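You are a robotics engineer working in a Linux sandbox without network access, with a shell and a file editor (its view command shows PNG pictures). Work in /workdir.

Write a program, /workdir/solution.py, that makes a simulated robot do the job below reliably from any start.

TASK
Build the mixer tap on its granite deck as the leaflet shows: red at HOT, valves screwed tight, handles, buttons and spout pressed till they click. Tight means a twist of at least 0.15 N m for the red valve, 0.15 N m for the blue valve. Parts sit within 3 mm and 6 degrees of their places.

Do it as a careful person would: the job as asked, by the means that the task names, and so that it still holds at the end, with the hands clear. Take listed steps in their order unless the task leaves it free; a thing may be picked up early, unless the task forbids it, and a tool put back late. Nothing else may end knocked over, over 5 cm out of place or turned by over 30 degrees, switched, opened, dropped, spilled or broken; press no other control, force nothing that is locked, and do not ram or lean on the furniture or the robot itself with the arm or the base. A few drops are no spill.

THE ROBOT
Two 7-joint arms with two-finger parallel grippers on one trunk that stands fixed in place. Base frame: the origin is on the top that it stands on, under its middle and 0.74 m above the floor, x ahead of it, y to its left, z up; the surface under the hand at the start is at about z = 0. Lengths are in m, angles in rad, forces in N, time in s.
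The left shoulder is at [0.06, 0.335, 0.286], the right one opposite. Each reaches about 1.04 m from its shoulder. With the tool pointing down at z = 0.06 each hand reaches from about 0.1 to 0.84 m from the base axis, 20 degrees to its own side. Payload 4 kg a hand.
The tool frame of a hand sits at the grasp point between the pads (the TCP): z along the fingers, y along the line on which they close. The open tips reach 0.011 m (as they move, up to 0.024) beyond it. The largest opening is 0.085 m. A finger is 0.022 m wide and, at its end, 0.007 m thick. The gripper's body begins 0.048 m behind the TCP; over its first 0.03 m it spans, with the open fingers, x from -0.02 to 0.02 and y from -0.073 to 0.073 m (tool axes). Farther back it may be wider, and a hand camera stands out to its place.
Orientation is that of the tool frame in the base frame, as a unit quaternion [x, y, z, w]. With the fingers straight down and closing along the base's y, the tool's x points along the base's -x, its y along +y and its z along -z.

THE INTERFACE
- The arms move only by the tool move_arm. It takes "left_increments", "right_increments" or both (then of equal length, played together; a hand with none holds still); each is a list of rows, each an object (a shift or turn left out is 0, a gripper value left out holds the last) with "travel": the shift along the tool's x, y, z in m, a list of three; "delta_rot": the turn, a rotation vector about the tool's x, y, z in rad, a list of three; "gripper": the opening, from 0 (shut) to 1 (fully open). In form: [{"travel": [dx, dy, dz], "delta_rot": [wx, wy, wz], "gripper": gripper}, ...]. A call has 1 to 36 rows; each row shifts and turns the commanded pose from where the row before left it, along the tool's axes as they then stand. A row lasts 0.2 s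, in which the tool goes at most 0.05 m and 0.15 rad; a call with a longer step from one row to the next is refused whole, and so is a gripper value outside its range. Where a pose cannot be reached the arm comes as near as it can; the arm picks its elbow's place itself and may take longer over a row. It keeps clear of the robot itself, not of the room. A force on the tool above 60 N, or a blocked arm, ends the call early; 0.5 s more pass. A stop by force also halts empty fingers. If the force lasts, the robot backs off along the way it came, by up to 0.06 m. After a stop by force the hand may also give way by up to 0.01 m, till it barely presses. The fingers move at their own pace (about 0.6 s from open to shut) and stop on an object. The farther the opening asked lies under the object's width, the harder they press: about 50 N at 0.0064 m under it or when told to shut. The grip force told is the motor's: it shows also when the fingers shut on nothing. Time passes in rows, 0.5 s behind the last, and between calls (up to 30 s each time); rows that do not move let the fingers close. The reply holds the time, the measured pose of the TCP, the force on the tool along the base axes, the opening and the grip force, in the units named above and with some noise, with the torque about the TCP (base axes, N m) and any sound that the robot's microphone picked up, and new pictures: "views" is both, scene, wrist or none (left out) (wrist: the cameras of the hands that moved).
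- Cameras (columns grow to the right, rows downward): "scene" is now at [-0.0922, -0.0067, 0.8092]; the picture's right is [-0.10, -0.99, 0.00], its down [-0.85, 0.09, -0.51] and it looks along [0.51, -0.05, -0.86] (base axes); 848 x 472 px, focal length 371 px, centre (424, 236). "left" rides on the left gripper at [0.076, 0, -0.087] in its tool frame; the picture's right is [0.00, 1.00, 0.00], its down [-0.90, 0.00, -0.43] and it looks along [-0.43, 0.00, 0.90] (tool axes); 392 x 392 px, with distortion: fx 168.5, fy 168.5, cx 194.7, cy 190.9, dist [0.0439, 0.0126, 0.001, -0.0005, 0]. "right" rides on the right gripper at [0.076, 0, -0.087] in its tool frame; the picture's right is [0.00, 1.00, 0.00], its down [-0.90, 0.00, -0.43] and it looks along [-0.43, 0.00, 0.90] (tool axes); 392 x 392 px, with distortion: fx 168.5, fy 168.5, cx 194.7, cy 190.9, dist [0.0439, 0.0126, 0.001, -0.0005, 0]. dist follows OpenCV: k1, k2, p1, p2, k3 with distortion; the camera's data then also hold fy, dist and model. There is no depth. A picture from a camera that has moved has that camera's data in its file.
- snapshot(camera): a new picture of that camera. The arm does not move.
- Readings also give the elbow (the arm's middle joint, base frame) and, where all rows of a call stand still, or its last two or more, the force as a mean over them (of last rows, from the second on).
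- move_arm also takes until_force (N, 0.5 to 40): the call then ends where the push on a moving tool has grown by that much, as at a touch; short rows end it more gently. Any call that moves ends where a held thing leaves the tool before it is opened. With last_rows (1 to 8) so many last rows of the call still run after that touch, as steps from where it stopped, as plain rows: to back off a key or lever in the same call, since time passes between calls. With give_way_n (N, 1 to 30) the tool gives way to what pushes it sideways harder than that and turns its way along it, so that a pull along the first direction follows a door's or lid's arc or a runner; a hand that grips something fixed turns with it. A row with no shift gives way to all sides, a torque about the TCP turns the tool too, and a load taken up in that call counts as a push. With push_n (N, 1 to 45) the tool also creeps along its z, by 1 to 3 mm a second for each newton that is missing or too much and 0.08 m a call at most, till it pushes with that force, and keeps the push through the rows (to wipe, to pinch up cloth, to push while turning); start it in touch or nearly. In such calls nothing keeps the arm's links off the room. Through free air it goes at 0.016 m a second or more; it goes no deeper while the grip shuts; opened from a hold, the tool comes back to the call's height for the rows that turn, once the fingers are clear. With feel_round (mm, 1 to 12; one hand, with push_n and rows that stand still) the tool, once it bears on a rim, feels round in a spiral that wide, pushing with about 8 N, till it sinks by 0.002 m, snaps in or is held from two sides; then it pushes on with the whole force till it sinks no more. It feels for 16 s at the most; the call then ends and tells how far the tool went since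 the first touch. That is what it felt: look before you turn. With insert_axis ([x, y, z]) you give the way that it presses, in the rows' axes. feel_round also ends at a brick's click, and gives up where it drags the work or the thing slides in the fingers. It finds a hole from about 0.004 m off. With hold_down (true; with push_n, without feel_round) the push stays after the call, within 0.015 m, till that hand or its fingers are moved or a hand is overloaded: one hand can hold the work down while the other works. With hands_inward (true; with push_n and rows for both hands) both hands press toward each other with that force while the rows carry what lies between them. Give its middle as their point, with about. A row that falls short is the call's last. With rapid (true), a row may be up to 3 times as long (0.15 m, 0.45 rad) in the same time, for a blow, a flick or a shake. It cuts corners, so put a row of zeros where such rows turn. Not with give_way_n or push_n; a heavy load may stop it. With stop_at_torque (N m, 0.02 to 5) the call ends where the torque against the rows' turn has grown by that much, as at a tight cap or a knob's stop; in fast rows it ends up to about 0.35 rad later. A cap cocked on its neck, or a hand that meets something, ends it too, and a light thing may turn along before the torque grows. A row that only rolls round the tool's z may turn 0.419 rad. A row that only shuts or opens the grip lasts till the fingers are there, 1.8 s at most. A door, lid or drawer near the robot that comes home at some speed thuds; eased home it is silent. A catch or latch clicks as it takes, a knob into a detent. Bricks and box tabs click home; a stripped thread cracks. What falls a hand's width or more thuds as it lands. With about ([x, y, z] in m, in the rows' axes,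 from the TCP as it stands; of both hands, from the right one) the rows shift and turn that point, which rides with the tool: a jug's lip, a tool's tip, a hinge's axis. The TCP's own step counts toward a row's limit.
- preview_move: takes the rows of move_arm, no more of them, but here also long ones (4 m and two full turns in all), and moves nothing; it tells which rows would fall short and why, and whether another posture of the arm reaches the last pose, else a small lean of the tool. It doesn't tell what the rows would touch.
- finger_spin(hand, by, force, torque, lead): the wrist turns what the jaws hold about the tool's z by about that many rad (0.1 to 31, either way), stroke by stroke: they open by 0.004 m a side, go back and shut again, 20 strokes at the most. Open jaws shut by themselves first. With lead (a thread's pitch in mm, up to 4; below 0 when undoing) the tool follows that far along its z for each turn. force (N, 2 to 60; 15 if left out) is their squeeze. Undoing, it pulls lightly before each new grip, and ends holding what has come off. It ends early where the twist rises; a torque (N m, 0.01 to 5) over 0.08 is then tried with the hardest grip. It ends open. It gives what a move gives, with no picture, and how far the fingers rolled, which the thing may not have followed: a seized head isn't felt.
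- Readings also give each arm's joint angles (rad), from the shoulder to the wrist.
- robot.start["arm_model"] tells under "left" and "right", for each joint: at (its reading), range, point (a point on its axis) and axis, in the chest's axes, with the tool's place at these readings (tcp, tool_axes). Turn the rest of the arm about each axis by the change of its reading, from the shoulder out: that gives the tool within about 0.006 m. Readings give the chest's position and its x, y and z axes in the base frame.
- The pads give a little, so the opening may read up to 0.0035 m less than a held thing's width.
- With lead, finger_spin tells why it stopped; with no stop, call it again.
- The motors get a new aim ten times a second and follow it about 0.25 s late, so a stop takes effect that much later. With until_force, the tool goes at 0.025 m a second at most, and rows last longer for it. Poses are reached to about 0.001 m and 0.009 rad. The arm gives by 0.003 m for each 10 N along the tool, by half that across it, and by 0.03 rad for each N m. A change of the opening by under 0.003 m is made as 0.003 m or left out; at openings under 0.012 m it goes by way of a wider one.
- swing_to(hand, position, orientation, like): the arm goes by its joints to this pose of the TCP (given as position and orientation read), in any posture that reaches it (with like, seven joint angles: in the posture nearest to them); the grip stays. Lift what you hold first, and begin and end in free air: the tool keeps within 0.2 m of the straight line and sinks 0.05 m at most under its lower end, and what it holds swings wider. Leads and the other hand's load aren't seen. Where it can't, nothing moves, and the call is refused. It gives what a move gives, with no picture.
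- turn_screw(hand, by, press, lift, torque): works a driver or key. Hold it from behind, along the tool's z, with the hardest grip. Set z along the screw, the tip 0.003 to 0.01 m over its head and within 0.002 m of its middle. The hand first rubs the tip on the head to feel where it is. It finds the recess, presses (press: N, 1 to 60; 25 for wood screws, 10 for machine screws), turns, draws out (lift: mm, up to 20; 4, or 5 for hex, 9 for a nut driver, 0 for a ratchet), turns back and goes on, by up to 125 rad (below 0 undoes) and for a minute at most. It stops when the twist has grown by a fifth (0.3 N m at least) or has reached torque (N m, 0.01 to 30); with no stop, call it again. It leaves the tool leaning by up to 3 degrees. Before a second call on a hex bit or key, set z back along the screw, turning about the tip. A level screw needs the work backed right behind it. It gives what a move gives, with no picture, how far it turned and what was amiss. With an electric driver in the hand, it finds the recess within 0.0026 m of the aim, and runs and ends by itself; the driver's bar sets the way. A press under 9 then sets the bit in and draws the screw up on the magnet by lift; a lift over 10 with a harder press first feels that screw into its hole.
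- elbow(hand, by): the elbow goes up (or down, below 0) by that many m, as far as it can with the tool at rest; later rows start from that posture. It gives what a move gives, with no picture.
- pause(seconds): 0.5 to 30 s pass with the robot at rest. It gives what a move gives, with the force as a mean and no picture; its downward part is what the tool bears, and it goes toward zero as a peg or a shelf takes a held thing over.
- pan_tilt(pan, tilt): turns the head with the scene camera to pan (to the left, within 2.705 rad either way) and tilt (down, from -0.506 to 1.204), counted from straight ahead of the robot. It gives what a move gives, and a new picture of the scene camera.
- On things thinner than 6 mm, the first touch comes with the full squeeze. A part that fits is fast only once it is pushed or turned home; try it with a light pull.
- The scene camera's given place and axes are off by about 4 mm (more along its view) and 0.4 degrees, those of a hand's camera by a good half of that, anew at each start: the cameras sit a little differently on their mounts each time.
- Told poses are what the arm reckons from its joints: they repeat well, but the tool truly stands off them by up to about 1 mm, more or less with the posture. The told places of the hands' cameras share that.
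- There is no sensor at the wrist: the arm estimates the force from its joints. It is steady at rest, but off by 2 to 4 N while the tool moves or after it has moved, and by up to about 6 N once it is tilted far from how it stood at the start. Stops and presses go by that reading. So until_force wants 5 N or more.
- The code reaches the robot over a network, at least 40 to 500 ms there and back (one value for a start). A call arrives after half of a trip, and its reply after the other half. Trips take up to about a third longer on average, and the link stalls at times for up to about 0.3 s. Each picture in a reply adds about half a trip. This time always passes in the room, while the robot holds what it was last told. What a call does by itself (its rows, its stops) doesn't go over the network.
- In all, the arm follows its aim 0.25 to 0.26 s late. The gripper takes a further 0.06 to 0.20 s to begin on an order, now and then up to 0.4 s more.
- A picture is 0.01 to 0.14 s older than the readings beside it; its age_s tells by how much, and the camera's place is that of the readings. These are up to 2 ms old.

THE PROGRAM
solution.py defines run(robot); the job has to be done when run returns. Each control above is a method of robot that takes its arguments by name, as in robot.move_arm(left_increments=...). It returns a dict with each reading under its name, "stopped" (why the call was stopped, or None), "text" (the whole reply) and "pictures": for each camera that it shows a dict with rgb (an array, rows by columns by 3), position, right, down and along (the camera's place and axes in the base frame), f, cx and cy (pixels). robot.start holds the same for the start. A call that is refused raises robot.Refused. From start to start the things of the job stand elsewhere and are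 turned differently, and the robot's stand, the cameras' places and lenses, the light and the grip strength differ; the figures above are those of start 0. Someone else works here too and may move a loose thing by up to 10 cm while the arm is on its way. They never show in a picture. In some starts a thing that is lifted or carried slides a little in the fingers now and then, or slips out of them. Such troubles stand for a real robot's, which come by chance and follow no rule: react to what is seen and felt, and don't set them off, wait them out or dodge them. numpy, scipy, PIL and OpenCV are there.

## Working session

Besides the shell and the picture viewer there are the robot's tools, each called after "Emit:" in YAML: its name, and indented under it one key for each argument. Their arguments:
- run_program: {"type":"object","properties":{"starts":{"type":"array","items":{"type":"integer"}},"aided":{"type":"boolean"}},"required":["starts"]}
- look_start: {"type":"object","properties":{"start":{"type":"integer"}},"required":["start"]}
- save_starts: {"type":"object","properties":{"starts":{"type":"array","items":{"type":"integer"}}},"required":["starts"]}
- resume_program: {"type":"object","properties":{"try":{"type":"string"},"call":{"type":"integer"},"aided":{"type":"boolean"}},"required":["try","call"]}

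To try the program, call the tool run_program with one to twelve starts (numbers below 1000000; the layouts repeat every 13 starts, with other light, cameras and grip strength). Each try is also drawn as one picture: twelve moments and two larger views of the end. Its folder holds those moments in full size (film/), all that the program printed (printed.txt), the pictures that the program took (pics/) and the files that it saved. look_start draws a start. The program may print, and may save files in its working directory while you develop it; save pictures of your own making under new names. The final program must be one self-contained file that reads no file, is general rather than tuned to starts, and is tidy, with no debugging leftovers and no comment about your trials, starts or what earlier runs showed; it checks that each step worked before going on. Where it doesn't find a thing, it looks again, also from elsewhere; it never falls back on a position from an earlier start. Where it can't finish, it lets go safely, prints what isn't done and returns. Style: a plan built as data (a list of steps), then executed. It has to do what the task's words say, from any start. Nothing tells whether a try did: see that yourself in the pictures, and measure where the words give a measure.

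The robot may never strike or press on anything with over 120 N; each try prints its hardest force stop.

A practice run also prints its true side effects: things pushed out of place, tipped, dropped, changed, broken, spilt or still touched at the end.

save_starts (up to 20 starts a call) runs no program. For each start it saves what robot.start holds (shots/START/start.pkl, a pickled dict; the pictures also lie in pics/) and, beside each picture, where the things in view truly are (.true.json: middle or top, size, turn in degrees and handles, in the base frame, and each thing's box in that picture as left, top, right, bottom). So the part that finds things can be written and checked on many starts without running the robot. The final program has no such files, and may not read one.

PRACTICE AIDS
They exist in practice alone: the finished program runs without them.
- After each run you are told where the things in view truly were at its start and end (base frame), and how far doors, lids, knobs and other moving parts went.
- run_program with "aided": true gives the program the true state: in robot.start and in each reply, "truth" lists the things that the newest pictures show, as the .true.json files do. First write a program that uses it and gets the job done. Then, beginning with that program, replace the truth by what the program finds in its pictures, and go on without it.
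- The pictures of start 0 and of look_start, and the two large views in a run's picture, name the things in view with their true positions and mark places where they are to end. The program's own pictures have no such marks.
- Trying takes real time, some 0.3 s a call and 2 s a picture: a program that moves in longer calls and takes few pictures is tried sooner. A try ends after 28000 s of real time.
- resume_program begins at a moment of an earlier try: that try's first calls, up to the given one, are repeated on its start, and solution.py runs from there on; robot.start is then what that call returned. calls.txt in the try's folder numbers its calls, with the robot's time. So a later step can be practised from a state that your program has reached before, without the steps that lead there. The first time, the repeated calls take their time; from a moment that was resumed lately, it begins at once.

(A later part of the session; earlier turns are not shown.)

View /tmp/ends.png

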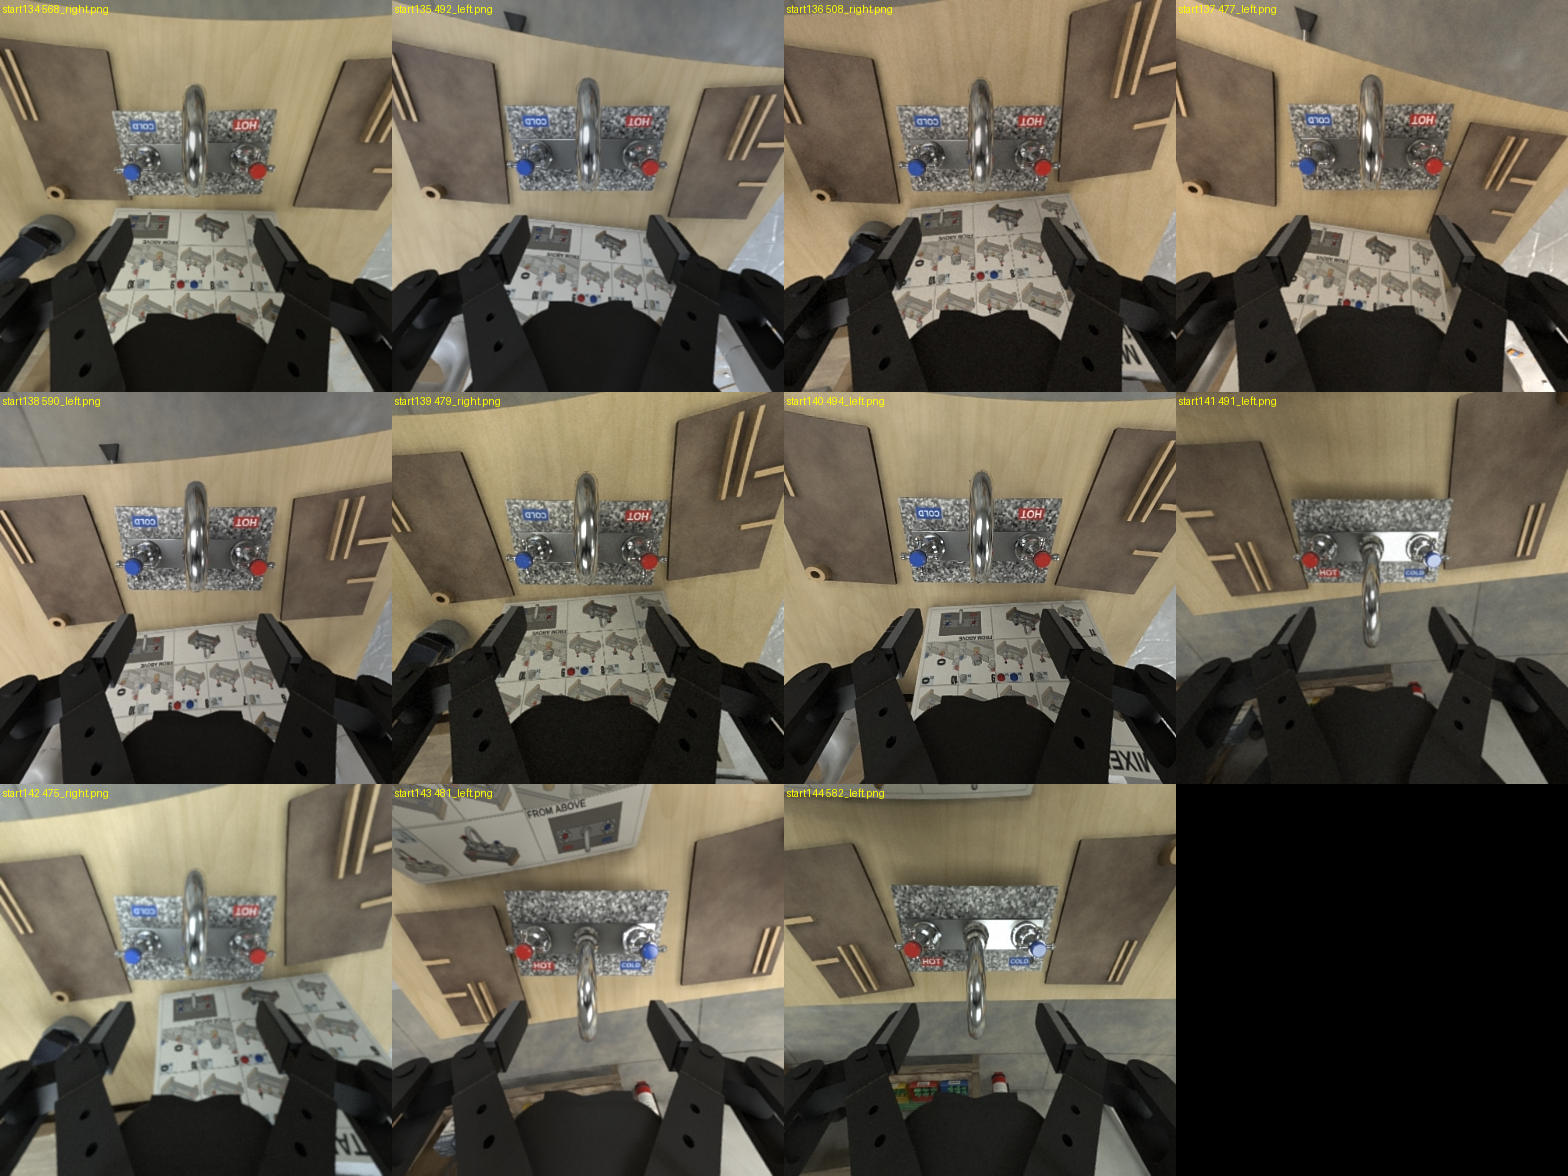

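View /workdir/runs/060_start144/film.png

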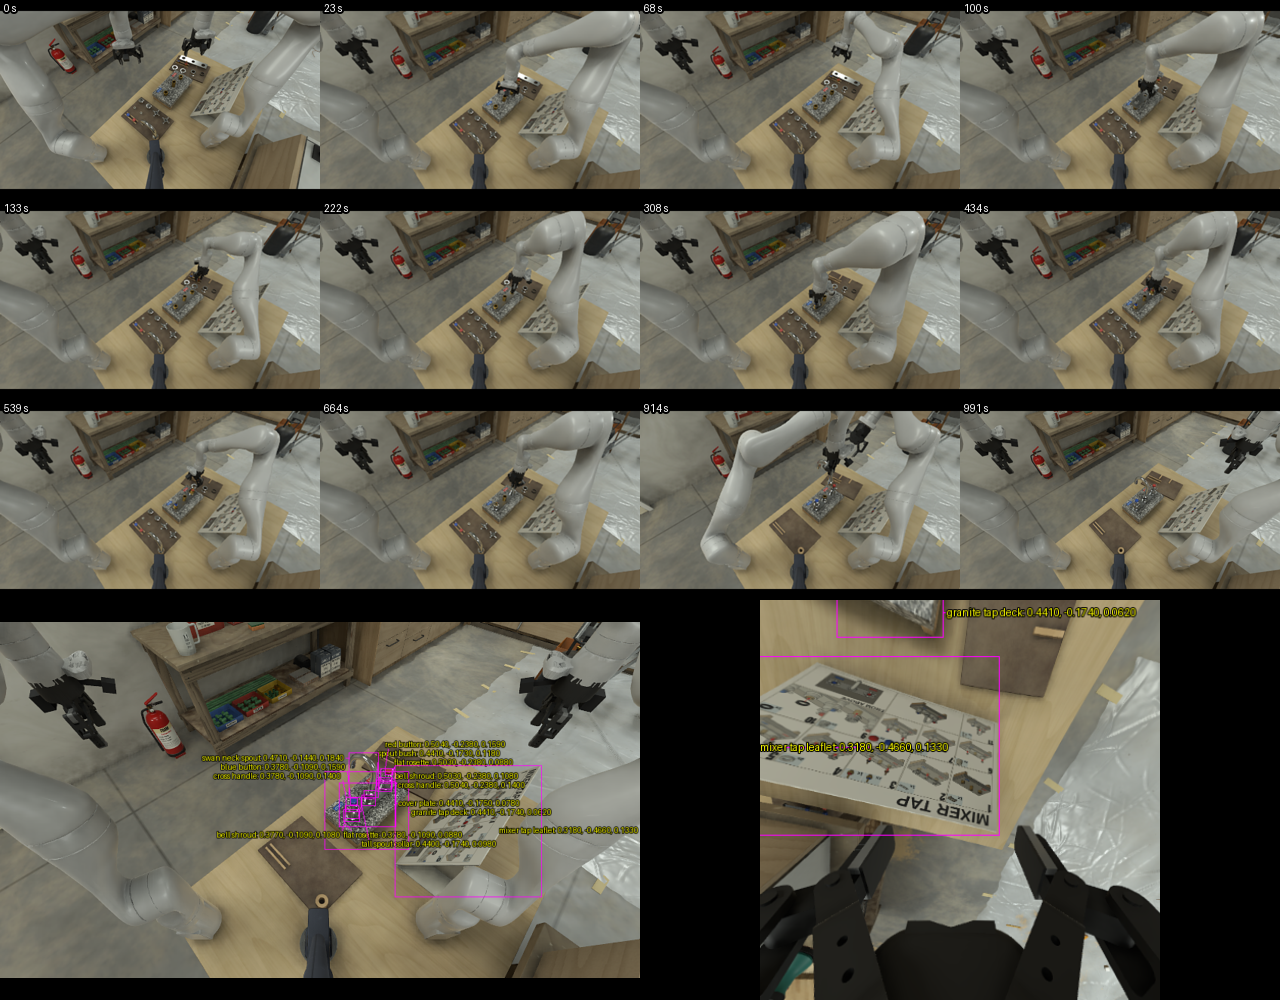

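View /workdir/runs/059_start134/film.png

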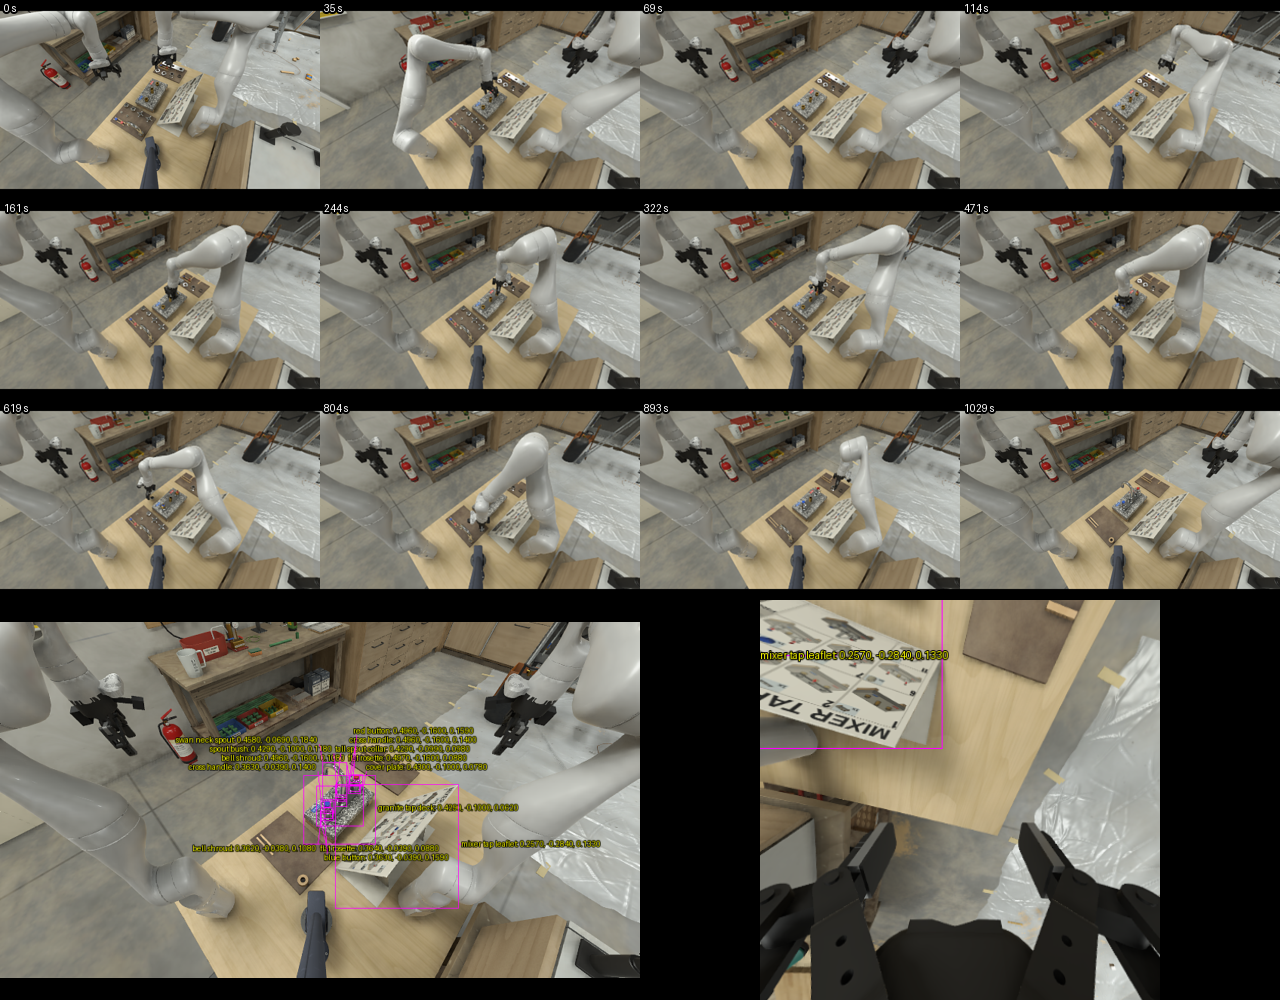

